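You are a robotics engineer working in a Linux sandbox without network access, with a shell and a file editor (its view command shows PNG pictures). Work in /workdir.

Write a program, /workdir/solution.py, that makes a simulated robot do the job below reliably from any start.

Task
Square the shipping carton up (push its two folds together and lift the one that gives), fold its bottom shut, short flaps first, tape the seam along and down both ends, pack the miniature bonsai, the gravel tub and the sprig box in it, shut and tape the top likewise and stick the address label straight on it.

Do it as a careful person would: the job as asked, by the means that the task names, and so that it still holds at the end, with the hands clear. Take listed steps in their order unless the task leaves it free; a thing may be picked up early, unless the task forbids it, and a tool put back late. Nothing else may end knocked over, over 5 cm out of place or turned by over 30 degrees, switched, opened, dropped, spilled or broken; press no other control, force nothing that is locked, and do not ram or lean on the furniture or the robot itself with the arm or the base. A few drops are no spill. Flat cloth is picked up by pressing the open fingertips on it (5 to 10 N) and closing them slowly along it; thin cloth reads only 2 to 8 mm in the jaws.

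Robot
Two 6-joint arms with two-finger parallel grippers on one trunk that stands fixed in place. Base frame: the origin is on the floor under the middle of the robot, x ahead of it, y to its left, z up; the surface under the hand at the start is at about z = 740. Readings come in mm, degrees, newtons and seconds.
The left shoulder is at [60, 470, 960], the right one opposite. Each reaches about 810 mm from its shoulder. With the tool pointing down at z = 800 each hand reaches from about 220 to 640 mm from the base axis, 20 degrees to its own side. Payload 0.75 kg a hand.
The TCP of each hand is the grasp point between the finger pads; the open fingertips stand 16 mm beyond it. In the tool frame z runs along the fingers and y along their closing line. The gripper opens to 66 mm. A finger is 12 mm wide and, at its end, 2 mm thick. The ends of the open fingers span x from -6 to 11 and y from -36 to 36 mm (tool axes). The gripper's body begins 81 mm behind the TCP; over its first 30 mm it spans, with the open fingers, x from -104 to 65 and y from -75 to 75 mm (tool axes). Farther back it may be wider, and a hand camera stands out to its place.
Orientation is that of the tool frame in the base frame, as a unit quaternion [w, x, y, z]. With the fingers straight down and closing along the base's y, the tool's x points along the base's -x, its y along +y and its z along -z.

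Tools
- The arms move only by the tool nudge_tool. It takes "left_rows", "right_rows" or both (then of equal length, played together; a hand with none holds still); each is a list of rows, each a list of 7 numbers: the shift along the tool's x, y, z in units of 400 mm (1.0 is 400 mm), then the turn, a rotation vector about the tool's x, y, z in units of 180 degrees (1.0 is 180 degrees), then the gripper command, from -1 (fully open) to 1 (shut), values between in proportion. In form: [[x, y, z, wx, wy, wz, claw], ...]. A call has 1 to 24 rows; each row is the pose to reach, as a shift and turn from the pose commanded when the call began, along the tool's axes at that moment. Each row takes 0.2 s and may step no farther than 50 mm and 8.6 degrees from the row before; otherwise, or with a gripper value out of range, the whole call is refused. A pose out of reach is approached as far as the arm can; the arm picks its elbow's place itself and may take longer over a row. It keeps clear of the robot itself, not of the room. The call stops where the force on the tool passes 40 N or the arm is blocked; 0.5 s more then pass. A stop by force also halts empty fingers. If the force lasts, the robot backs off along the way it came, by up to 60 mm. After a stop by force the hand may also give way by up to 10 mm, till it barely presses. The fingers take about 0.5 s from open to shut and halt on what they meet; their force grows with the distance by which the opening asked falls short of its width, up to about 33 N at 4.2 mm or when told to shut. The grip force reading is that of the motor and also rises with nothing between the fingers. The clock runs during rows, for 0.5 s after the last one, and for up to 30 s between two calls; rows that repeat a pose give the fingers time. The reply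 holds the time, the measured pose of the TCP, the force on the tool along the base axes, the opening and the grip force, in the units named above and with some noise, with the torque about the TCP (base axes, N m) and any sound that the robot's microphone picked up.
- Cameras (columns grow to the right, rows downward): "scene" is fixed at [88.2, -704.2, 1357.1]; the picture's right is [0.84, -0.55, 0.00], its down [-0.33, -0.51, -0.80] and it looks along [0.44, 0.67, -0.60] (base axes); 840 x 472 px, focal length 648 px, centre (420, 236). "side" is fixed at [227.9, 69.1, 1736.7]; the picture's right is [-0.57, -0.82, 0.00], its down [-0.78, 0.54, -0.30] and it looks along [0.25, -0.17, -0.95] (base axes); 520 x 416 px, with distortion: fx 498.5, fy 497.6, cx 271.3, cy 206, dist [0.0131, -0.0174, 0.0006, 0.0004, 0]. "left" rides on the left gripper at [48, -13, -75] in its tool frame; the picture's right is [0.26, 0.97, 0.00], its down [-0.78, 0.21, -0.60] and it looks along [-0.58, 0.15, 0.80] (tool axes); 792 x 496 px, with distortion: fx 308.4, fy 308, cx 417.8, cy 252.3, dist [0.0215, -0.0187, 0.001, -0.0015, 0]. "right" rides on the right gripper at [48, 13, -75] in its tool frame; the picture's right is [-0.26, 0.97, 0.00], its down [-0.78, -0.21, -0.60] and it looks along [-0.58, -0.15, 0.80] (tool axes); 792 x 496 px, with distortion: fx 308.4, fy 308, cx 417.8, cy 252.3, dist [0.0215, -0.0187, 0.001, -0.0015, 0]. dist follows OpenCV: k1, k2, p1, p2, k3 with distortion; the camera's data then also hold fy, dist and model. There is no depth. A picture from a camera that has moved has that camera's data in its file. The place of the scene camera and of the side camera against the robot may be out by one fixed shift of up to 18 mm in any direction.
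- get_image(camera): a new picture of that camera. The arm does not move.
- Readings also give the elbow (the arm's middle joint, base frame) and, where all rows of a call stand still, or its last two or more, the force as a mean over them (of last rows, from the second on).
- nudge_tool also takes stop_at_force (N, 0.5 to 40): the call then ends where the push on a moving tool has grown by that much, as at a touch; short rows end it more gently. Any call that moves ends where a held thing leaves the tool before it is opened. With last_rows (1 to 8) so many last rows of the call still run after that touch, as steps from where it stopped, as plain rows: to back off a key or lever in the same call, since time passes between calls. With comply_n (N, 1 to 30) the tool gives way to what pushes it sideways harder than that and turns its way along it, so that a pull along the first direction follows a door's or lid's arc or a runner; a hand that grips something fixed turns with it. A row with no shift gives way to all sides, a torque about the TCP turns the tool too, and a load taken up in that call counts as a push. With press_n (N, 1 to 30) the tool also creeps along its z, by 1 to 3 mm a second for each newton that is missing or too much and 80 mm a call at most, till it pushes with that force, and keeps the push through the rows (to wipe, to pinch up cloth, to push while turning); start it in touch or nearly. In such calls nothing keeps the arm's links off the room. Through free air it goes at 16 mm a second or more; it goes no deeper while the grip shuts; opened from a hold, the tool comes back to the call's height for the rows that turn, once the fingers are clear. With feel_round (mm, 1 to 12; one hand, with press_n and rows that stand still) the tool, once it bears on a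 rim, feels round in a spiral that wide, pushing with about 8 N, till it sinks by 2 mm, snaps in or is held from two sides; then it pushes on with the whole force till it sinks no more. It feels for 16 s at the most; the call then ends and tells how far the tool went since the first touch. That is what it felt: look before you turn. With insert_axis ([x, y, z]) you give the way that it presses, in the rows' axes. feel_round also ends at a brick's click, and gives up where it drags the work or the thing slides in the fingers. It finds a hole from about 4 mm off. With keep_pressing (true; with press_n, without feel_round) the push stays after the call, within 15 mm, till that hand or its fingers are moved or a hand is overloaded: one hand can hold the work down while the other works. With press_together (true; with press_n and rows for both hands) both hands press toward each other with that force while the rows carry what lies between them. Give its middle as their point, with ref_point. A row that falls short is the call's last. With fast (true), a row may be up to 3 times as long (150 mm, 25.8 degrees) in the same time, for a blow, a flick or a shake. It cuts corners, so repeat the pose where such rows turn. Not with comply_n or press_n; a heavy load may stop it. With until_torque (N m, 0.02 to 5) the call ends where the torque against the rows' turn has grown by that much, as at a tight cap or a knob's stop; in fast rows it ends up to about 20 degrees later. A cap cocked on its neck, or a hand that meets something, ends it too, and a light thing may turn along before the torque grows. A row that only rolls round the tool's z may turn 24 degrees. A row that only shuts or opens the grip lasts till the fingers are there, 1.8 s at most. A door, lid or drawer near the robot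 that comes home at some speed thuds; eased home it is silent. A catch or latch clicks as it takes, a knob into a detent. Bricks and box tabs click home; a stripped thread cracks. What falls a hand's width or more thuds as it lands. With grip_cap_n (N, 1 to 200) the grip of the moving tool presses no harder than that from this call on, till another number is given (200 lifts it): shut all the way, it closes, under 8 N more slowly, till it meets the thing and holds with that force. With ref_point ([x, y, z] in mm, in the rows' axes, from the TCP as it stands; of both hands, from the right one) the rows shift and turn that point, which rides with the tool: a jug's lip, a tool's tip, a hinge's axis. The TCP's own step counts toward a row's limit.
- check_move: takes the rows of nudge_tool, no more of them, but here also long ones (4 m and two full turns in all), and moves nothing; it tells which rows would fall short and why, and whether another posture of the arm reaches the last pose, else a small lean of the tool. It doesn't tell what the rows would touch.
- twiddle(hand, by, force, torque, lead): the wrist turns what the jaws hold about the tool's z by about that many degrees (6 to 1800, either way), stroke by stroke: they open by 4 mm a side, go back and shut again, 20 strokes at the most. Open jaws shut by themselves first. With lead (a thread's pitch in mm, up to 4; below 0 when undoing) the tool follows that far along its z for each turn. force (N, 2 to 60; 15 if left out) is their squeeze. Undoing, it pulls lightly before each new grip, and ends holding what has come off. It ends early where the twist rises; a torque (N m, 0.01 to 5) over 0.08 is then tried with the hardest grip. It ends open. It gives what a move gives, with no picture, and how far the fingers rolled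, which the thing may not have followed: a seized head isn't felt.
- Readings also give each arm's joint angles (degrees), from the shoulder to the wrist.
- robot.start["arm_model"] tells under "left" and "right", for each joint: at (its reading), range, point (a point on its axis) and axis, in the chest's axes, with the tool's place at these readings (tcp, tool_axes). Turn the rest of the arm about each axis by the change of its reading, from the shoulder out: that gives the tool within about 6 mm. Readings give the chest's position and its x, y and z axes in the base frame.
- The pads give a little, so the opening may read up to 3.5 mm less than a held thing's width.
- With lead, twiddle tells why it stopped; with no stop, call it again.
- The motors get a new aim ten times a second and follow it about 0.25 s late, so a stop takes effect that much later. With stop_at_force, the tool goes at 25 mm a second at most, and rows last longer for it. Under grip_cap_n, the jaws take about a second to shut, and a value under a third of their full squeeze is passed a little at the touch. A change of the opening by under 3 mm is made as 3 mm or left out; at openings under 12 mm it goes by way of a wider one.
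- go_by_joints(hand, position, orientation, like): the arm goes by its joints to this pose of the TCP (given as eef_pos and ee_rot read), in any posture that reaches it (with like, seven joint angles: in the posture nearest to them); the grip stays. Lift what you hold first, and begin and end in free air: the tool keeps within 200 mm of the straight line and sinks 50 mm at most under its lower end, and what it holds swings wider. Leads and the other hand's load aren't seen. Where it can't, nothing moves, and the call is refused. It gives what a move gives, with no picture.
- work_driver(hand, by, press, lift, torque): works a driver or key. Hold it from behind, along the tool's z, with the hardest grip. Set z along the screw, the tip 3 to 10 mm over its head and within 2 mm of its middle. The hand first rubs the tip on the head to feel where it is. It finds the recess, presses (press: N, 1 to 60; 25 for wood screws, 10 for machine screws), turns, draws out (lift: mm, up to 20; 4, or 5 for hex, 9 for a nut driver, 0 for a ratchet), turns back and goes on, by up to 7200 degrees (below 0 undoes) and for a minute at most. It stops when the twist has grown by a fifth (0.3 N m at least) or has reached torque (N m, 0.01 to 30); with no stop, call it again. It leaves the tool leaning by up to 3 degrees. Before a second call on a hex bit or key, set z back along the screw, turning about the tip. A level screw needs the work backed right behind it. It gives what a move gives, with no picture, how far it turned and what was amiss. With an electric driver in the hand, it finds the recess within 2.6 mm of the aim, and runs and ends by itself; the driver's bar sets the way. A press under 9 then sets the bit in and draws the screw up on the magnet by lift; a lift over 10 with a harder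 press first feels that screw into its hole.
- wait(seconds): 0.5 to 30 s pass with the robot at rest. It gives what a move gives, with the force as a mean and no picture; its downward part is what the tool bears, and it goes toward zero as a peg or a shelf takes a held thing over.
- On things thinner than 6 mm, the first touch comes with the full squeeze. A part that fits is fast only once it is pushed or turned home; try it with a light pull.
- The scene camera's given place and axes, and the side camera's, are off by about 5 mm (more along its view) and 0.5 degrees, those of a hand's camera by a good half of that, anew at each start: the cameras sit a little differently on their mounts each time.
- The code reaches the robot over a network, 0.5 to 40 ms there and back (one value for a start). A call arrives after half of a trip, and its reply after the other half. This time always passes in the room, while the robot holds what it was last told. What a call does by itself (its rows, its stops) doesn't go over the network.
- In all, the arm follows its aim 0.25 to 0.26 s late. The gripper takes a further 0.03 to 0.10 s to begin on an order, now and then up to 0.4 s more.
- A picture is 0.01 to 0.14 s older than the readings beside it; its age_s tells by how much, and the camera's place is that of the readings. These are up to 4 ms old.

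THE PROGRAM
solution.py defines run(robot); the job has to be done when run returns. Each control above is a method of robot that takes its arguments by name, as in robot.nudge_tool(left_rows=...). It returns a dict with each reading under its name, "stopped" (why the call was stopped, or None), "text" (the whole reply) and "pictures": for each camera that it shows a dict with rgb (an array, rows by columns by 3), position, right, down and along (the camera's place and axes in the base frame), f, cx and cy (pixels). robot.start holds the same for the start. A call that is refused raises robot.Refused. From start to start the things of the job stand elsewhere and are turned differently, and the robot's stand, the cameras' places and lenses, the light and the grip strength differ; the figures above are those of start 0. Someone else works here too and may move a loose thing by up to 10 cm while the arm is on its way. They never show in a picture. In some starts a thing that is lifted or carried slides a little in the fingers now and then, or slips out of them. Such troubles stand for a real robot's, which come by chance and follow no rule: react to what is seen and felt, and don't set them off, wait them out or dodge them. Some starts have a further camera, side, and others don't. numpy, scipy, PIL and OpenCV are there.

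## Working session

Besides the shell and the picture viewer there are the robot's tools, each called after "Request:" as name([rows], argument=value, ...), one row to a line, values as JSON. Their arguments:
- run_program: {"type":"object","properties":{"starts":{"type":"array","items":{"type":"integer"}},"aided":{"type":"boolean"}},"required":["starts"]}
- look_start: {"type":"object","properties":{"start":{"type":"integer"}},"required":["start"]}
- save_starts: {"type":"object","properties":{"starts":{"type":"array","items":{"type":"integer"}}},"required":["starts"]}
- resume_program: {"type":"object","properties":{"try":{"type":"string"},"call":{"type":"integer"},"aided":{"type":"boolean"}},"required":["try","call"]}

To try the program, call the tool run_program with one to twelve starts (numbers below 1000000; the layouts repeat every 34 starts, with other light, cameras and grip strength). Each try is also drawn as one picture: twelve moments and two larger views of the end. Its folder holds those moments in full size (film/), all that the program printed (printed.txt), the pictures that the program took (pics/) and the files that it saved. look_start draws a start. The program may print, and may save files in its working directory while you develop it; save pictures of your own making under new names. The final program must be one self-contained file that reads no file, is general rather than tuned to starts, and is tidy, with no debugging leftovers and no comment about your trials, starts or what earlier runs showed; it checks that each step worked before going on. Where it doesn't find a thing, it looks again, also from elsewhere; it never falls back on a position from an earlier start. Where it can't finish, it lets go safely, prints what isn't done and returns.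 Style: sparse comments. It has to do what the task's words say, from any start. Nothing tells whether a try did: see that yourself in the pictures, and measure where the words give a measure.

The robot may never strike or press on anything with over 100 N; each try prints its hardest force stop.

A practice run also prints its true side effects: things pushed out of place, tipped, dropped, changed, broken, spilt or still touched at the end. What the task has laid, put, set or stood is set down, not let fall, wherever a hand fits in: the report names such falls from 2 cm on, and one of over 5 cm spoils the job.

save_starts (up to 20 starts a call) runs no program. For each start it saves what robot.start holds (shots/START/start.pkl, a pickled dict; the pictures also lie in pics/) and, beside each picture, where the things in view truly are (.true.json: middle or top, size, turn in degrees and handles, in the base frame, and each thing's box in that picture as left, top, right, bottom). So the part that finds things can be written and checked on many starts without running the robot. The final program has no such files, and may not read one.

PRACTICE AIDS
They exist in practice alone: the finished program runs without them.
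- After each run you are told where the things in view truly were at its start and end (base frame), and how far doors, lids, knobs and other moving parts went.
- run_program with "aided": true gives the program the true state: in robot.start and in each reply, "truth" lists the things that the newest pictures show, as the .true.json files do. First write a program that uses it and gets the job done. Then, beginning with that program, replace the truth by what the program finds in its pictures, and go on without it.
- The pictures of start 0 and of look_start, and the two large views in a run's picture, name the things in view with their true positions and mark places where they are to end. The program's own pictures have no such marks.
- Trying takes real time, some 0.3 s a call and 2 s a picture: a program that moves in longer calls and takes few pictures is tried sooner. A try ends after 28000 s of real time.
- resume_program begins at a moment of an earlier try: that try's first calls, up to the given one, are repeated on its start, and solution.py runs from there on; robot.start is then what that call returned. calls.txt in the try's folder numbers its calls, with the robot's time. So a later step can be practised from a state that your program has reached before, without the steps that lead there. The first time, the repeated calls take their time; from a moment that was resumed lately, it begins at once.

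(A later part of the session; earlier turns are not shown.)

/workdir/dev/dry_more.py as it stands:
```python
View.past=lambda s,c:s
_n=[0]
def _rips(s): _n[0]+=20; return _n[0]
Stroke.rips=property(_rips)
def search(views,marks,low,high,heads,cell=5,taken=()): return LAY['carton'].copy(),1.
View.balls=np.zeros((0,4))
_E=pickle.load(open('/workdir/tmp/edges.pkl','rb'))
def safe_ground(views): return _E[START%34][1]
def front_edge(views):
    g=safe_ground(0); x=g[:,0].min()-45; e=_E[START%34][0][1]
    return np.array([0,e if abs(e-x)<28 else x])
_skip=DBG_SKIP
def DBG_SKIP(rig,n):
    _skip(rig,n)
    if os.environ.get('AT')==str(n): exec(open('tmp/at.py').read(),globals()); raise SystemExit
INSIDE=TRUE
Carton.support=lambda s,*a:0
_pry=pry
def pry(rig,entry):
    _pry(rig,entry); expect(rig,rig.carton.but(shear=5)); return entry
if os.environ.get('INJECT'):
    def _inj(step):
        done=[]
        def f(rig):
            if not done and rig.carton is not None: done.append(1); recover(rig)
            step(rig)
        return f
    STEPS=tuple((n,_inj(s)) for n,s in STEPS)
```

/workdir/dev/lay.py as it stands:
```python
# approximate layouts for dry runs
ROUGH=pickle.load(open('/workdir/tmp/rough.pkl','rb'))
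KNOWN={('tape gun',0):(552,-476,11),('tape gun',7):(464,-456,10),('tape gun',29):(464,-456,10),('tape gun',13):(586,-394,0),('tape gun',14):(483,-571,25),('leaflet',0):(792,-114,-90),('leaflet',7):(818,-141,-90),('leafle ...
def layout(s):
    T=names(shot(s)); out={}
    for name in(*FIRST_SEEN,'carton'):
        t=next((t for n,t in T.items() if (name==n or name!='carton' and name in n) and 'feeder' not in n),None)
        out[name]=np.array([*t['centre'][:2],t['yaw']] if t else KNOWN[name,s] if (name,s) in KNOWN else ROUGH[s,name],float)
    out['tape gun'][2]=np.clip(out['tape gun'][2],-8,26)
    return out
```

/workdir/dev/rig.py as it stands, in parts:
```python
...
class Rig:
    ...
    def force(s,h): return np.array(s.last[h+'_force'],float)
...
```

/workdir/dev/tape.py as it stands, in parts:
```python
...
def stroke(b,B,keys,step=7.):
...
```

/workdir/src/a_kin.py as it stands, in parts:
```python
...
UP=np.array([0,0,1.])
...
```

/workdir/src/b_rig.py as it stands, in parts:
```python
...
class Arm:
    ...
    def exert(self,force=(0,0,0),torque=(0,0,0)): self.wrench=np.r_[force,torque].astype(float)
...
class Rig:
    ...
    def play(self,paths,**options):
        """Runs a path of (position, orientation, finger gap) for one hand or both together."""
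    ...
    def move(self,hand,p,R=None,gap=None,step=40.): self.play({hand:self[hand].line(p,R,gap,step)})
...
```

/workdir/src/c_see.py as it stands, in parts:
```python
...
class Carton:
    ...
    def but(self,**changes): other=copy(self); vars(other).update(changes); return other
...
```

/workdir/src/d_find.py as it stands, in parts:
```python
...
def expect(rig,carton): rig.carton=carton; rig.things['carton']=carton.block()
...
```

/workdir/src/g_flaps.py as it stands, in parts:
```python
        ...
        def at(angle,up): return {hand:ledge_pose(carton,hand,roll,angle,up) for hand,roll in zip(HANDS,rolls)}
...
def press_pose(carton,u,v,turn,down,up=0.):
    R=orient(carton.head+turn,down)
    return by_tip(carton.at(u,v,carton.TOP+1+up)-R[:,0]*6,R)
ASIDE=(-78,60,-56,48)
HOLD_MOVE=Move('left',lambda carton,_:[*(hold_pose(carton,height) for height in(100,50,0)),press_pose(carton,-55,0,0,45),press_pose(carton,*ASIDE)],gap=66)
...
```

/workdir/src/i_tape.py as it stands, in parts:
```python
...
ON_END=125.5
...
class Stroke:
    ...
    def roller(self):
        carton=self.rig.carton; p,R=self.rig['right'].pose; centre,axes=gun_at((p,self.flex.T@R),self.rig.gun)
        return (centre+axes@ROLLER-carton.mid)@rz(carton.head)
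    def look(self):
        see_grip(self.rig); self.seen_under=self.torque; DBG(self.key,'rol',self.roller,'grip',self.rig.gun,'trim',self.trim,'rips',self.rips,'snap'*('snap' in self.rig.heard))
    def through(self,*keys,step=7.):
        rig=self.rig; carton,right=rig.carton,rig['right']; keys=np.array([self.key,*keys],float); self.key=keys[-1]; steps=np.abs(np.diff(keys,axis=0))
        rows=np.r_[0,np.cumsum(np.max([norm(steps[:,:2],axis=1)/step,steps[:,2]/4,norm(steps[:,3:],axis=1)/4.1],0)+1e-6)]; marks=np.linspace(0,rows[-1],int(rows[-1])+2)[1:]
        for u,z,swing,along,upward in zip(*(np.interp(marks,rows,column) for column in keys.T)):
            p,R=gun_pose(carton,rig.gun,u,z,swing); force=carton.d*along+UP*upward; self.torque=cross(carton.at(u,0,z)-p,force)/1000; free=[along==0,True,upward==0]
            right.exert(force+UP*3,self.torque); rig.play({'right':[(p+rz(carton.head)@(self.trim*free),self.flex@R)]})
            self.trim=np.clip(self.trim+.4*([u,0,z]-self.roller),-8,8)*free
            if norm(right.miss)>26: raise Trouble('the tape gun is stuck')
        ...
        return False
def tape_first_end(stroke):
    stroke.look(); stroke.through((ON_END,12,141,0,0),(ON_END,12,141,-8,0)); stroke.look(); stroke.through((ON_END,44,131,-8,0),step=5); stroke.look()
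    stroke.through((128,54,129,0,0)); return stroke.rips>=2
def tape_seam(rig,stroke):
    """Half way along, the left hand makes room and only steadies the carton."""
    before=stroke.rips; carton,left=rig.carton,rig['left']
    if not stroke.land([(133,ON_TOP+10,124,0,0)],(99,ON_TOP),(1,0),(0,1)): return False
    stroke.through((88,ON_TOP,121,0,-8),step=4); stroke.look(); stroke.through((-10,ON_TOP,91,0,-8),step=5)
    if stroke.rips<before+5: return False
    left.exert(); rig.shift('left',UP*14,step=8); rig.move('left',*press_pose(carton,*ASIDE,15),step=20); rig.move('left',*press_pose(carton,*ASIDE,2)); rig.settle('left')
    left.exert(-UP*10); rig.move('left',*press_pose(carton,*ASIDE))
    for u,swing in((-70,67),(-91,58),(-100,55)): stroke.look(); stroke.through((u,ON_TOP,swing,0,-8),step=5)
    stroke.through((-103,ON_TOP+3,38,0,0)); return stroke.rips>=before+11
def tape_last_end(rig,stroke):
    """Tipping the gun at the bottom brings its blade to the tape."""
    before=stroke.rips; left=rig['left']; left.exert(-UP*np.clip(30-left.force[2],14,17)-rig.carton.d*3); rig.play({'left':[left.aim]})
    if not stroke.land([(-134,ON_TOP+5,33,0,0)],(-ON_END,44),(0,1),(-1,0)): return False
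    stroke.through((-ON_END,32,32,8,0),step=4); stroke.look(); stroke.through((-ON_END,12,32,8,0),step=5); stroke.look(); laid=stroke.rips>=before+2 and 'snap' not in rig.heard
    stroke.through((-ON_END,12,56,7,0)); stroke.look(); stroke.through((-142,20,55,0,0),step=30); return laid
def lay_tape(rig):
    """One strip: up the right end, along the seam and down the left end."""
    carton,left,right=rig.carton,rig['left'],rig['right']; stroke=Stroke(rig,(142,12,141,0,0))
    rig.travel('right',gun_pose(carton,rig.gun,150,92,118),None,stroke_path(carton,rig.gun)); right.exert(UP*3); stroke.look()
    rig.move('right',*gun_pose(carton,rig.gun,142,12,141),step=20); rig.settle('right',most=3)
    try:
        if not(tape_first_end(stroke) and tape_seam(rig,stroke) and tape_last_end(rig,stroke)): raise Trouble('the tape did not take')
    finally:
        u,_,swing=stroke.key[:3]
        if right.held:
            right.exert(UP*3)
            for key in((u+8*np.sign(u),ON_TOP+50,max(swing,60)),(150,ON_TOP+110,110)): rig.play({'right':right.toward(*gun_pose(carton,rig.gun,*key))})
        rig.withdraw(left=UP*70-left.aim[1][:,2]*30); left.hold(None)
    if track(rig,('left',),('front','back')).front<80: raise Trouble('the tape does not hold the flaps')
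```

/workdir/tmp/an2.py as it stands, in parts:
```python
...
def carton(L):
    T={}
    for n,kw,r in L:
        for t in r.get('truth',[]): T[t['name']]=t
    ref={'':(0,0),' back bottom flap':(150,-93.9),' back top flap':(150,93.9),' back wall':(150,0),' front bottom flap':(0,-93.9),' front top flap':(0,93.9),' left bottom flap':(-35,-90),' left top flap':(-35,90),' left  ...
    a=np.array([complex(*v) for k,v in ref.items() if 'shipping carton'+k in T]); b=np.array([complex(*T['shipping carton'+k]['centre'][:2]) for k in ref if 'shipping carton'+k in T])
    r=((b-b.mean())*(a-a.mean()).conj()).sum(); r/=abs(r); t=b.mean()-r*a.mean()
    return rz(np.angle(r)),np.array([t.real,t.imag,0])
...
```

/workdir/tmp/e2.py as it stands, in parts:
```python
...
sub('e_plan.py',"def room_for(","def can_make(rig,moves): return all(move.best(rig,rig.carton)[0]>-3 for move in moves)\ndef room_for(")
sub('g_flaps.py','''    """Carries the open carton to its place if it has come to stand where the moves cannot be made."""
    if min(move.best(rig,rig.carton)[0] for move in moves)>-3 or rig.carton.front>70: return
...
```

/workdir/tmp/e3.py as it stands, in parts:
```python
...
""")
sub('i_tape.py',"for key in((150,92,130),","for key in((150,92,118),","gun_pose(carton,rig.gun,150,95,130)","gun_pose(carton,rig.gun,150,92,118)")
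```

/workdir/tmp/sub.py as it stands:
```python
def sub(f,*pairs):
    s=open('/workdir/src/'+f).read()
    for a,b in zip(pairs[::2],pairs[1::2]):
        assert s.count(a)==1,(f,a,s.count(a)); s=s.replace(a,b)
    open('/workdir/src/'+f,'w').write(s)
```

```bash
cd /workdir/tmp && python3 - <<'E'
from sub import sub
sub('i_tape.py',"""def tape_first_end(stroke):
    stroke.look(); stroke.through((ON_END,12,141,0,0),(ON_END,12,141,-8,0)); stroke.look(); stroke.through((ON_END,44,131,-8,0),step=5); stroke.look()
    stroke.through((128,54,129,0,0)); return stroke.rips>=2
""","""def steady(rig,down,along):
    left=rig['left']; left.exert(rig.carton.d*along-UP*down); rig.play({'left':[left.aim]})
def tape_first_end(rig,stroke):
    \"\"\"The roller also feels whether the carton has given way.\"\"\"
    steady(rig,12,3); stroke.look(); stroke.through((ON_END,12,141,0,0),(ON_END,12,141,-8,0)); stroke.look(); stroke.through((ON_END,44,131,-8,0),step=5); stroke.look()
    slid=ON_END-stroke.roller[0]; stroke.through((128,54,129,0,0)); steady(rig,9,0)
    if slid>7: x,y,_=rig.carton.at(3-slid,0,0); expect(rig,rig.carton.but(x=x,y=y))
    return stroke.rips>=2
""","left=rig['left']; left.exert(-UP*np.clip(30-left.force[2],14,17)-rig.carton.d*3); rig.play({'left':[left.aim]})","steady(rig,14 if rig.carton.closed_below else 18,-3)",
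"tape_first_end(stroke) and","tape_first_end(rig,stroke) and",
"rig.move('left',*press_pose(carton,*ASIDE,15),step=20)","rig.move('left',*press_pose(carton,*ASIDE,15),40,20)")
sub('g_flaps.py','ASIDE=(-78,60,-56,48)','ASIDE=(-78,58,-56,48)')
E
cat ../src/k_pack.py ../src/l_label.py
```

```text
#: Packing
SLOTS={'sprig box':(-62,0,7.5),'gravel tub':(79,180,7.5),'bonsai':(12,180,3.5)}
SPLAYED={'left':'back','right':'front'}
def splay_pose(carton,hand,style,angle,back=0.):
    """A hand pinching the top edge of a long flap."""
    lean,roll=style; upward=UP*cos(angle)-carton.wall(SPLAYED[hand])[1]*sin(angle); along=-SIDE[hand]*carton.d
    return carton.flap(SPLAYED[hand],angle,66+back,0,np.interp(lean,[35,55],[20,45])*SIDE[hand]),frame(along*sin(lean)-upward*cos(lean),cross(upward,along))@rz(roll)
def splay_move(hand,goal=None):
    def path(carton,style):
        first=getattr(carton,SPLAYED[hand]); last=carton.toward(goal or carton,1)
        return [splay_pose(carton,hand,style,first,35),splay_pose(carton,hand,style,first),*(splay_pose(last,hand,style,angle) for angle in(first,-22,-45))]
    return Move(hand,path,list(product((55,45,35),(0,180))),44)
def in_carton(carton,name,place,style,u):
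    """An item's place in the carton, with the heading that spares the wrist a long turn."""
    head=place[2]+bearing(carton.mid-shoulder('left'))-bearing(spot(place)-shoulder('left'))
    return np.array([*carton.at(u,0,0)[:2],head+wrap(carton.head+SLOTS[name][1]-style[0]-head)])
def lowering(carton,name,place,style):
    """From over the rim to the carton's floor, passing clear of the end walls."""
    u,_,floor=SLOTS[name]; clear=np.clip(u,-52,68)
    return [above(grasp_pose(in_carton(carton,name,place,style,u),style),z) for u,z in((min(clear,20),200),(clear,130),(clear,floor+14),(u,floor+4),(u,floor))]
def packing(carton,name,place,style):
    over=in_carton(carton,name,place,style,np.clip(SLOTS[name][0],-52,20))
    return [*(above(grasp_pose(place,style),z) for z in(0,100)),*carrying(place,over,style,200)]
def pack_move(rig,name,place):
    def path(carton,style): return [grasp_pose(place,style,95),*packing(carton,name,place,style)[::2],*lowering(carton,name,place,style)[:3]]
    return Move('left',path,grasp_styles('left',name,place,True),66,(name,),2)
def packing_place(rig):
    splayed=Carton(375,25,-80,closed_below=True).but(front=-20,back=-20)
    return station(rig,[*(pack_move(rig,name,rig.places[name]) for name in ITEMS if name in rig.things),*map(splay_move,HANDS),*FLAP_MOVES],splayed,range(345,466,15),range(-20,101,15),range(-100,-64,5))
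def splay(rig):
    """Carries the carton to where it is packed and bends its long flaps outward, to let the gripper in."""
    goal=packing_place(rig); within_reach(rig,[splay_move(hand,goal) for hand in HANDS],packing_place); carton,*styles=approach(rig,*(splay_move(hand,goal) for hand in HANDS)); goal=carton.toward(goal.but(shear=carton.shear),1)
    def poses(state,t=0.,back=0.): return {h:splay_pose(state,h,style,getattr(carton,SPLAYED[h])*(1-t)-45*t,back) for h,style in zip(HANDS,styles)}
    def follow(steps): rig.play({h:[step[h] for step in steps] for h in HANDS})
    rig.move_both(poses(carton,0,30)); rig.settle(*HANDS); rig.move_both(poses(carton),15); rig.settle(*HANDS); pinch(rig,HANDS)
    follow([poses(carton.toward(goal,t)) for t in np.linspace(0,1,int(apart(carton,goal)/12)+2)[1:]])
    for hand in HANDS: out=goal.wall(SPLAYED[hand])[1]; rig[hand].exert(out*3-UP*2,cross(UP,out)*.35)
    follow([poses(goal,t) for t in np.linspace(0,1,10)[1:]]); rig.wait(5); DBG_LOOK('splayed')
    for hand in HANDS: rig[hand].exert(); rig[hand].held=None
    follow([poses(goal,t) for t in np.linspace(1,.45,6)[1:]]); rig.grip(HANDS,24,3); rig.move_both(poses(goal,.45,50),15); expect(rig,goal.but(front=-20,back=-20))
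    rest(rig,'right'); carton=track(rig,loose=('front','back'))
    if max(carton.front,carton.back)>-10: raise Trouble('the long flaps do not stay out')
def is_packed(rig,name):
    """Whether the item's colour is seen inside the carton."""
    carton=rig.carton; points=np.array([[carton.at(u,v,-20) for u in range(-100,101,5)] for v in range(-65,66,5)])
    def seen(views): return any((view.past(carton).votes(THINGS[name].marks[0][0],points)[0]>0).sum()>25 for view in views)
    return seen(rig.look('left')) or seen(look_at(rig,'left',carton.mid,distances=(330,400),downs=(88,78)))
def pack(rig,name):
    within_reach(rig,[pack_move(rig,name,rig.places[name])],packing_place); style,=take(rig,'left',name,lambda place:pack_move(rig,name,place).best(rig,rig.carton)[1:]); place=rig.places[name]
    path=packing(rig.carton,name,place,style); rig.move('left',*path[2],step=20); rig.play({'left':path[3:]}); rig.settle('left',tolerance=2,tries=2)
    carton=track(rig,('right',)); path=lowering(carton,name,place,style); rig.move('left',*path[0]); rig.move('left',*path[1],step=20); rig.settle('left'); DBG_LOOK('in',of=name,cam='left')
    rig.move('left',*path[2],step=10); rig.settle('left'); DBG_LOOK('low',of=name,cam='left'); set_down(rig,'left',path[4]); DBG(MISS('left'))
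    rig.move('left',*path[2]); rig.move('left',*path[1],step=25); rig.move('left',*path[0],step=25); DBG_LOOK('out',inside=name,cam='left')
    if not is_packed(rig,name): raise Trouble(f'the {name} is not in the carton')
    rig.packed.append(name)
def pack_all(rig):
    for name in ITEMS:
        if name not in rig.packed: pack(rig,name)

#: Labelling
LABEL_V=-22.
def peel_pose(place,roll,back=0.,up=0.):
    """The left hand at the label's free end, one finger under it."""
    return by_tip(spot(place,75+up)-level(place[2]+90)*(44+back),orient(place[2]+90,20,roll))
def peeling(place,roll): return [peel_pose(place,roll,*at) for at in((60,0),(0,0),(10,8),(25,25),(45,45),(70,70),(100,110))]
def lay_pose(carton,roll,height,back=0.):
    """The left hand on the arc that lays the hanging label down, far end first."""
    return by_tip(carton.at(55-np.sqrt(101**2-min(height,54)**2)-back,LABEL_V,carton.TOP+height),orient(carton.head,20,roll))
def dab_pose(carton,roll,u,up=0.): return by_tip(carton.at(u,LABEL_V,carton.TOP+2+up),orient(carton.head+180,72,roll))
LABEL_MOVES=[Move('left',lambda carton,roll:[lay_pose(carton,roll,*at) for at in((110,0),(6,0),(9,60))],(-90,)),
 Move('right',lambda carton,roll:[dab_pose(carton,roll,*at) for at in((100,75),(48,0),(-48,0))],(0,180),30)]
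def peel_label(rig):
    place,_=close_in(rig,'left','label',lambda place:-90,peeling,36); DBG(place,TRUE('label')); rig.move('left',*peel_pose(place,-90,28),step=12); rig.settle('left'); rig.move('left',*peel_pose(place,-90),step=8); rig.settle('left'); rig.grip(['left'],0)
    rig['left'].hold('label',(0,0,50,45),(0,20,90,45)); DBG_LOOK('grip',of='label',cam='left')
    for pose in peeling(place,-90)[2:]: rig.move('left',*pose,step=5)
    DBG_LOOK('peeled',of='label',cam='left')
def holds_label(rig):
    """Whether the label is seen to hang from the left hand's fingers."""
    p,R=rig['left'].pose; way=orient(bearing(R[:,2]),35)[:,2]
    points=np.array([[p+R[:,2]*TIP+way*ahead+R[:,0]*across for ahead in range(15,76,5)] for across in range(-28,29,4)])
    votes,known=np.sum([view.votes('white',points) for view in rig.look('right','scene')],(0,2,3)); DBG('hanging',votes,known)
    return votes>-.4*known
def dab(rig,roll,u):
    carton,right=rig.carton,rig['right']; right.exert(); rig.move('right',*dab_pose(carton,roll,u,14)); rig.settle('right',tolerance=2,tries=1)
    right.exert(-UP*5); rig.move('right',*dab_pose(carton,roll,u),step=5)
def stick_label(rig):
    """Lays the label on the carton with the left hand and presses it on with the right."""
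    left=rig['left']
    if rig.label_laid: _,other=approach(rig,LABEL_MOVES[1])
    else:
        if not left.held: within_reach(rig,LABEL_MOVES,taping_place); peel_label(rig)
        carton,roll,other=approach(rig,*LABEL_MOVES); DBG_LOOK('over',inside='label',cam='right')
        if not holds_label(rig): left.hold(None); raise Trouble('the label is not in the hand')
        rig.move('left',*lay_pose(carton,roll,68)); rig.settle('left')
        for height in(50,35,20,6): rig.move('left',*lay_pose(carton,roll,height),step=4); rig.settle('left',tries=1)
        dab(rig,other,46); rig.label_laid=True; left.hold(None); rig.withdraw(right=UP*14); dab(rig,other,5)
        rig.move('left',*lay_pose(carton,roll,9),12); rig.grip(['left'],12); rig.move('left',*lay_pose(carton,roll,9,60),step=5); rig.move('left',*lay_pose(carton,roll,80,110))
    for u in(-25,-48): rig.withdraw(right=UP*14); dab(rig,other,u)
    rig.withdraw(right=UP*90); check_label(rig)
def check_label(rig):
    carton=rig.carton; views=look_at(rig,'right',carton.at(0,LABEL_V,carton.TOP),distances=(240,300)); carton=track(rig)
    def label(x): return placed([('white',brick((-58,-38.3,0),(58,38.3,.5)))],carton.at(x[0],x[1],carton.TOP),rz(carton.head+x[2]))
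    (u,v,askew),share,_=fit(views+rig.look('scene'),label,(0,LABEL_V,0),(20,20,10),(40,20,10,5,4)); DBG('label',u,v,askew,share*100,INSIDE('label'))
    if share<.5 or abs(askew)>8: raise Trouble('the label is not seen to lie straight on the carton')
```

```bash
cd /workdir && ./bd && timeout 300 python3 -u dev/dry2.py 25 28 && cp -r src bak/src_2000
```

```text
25: The carton is packed, taped and labelled.
ok 663 calls 221 pics 942 s, cpu 35
28: The carton is packed, taped and labelled.
ok 638 calls 221 pics 939 s, cpu 21
```

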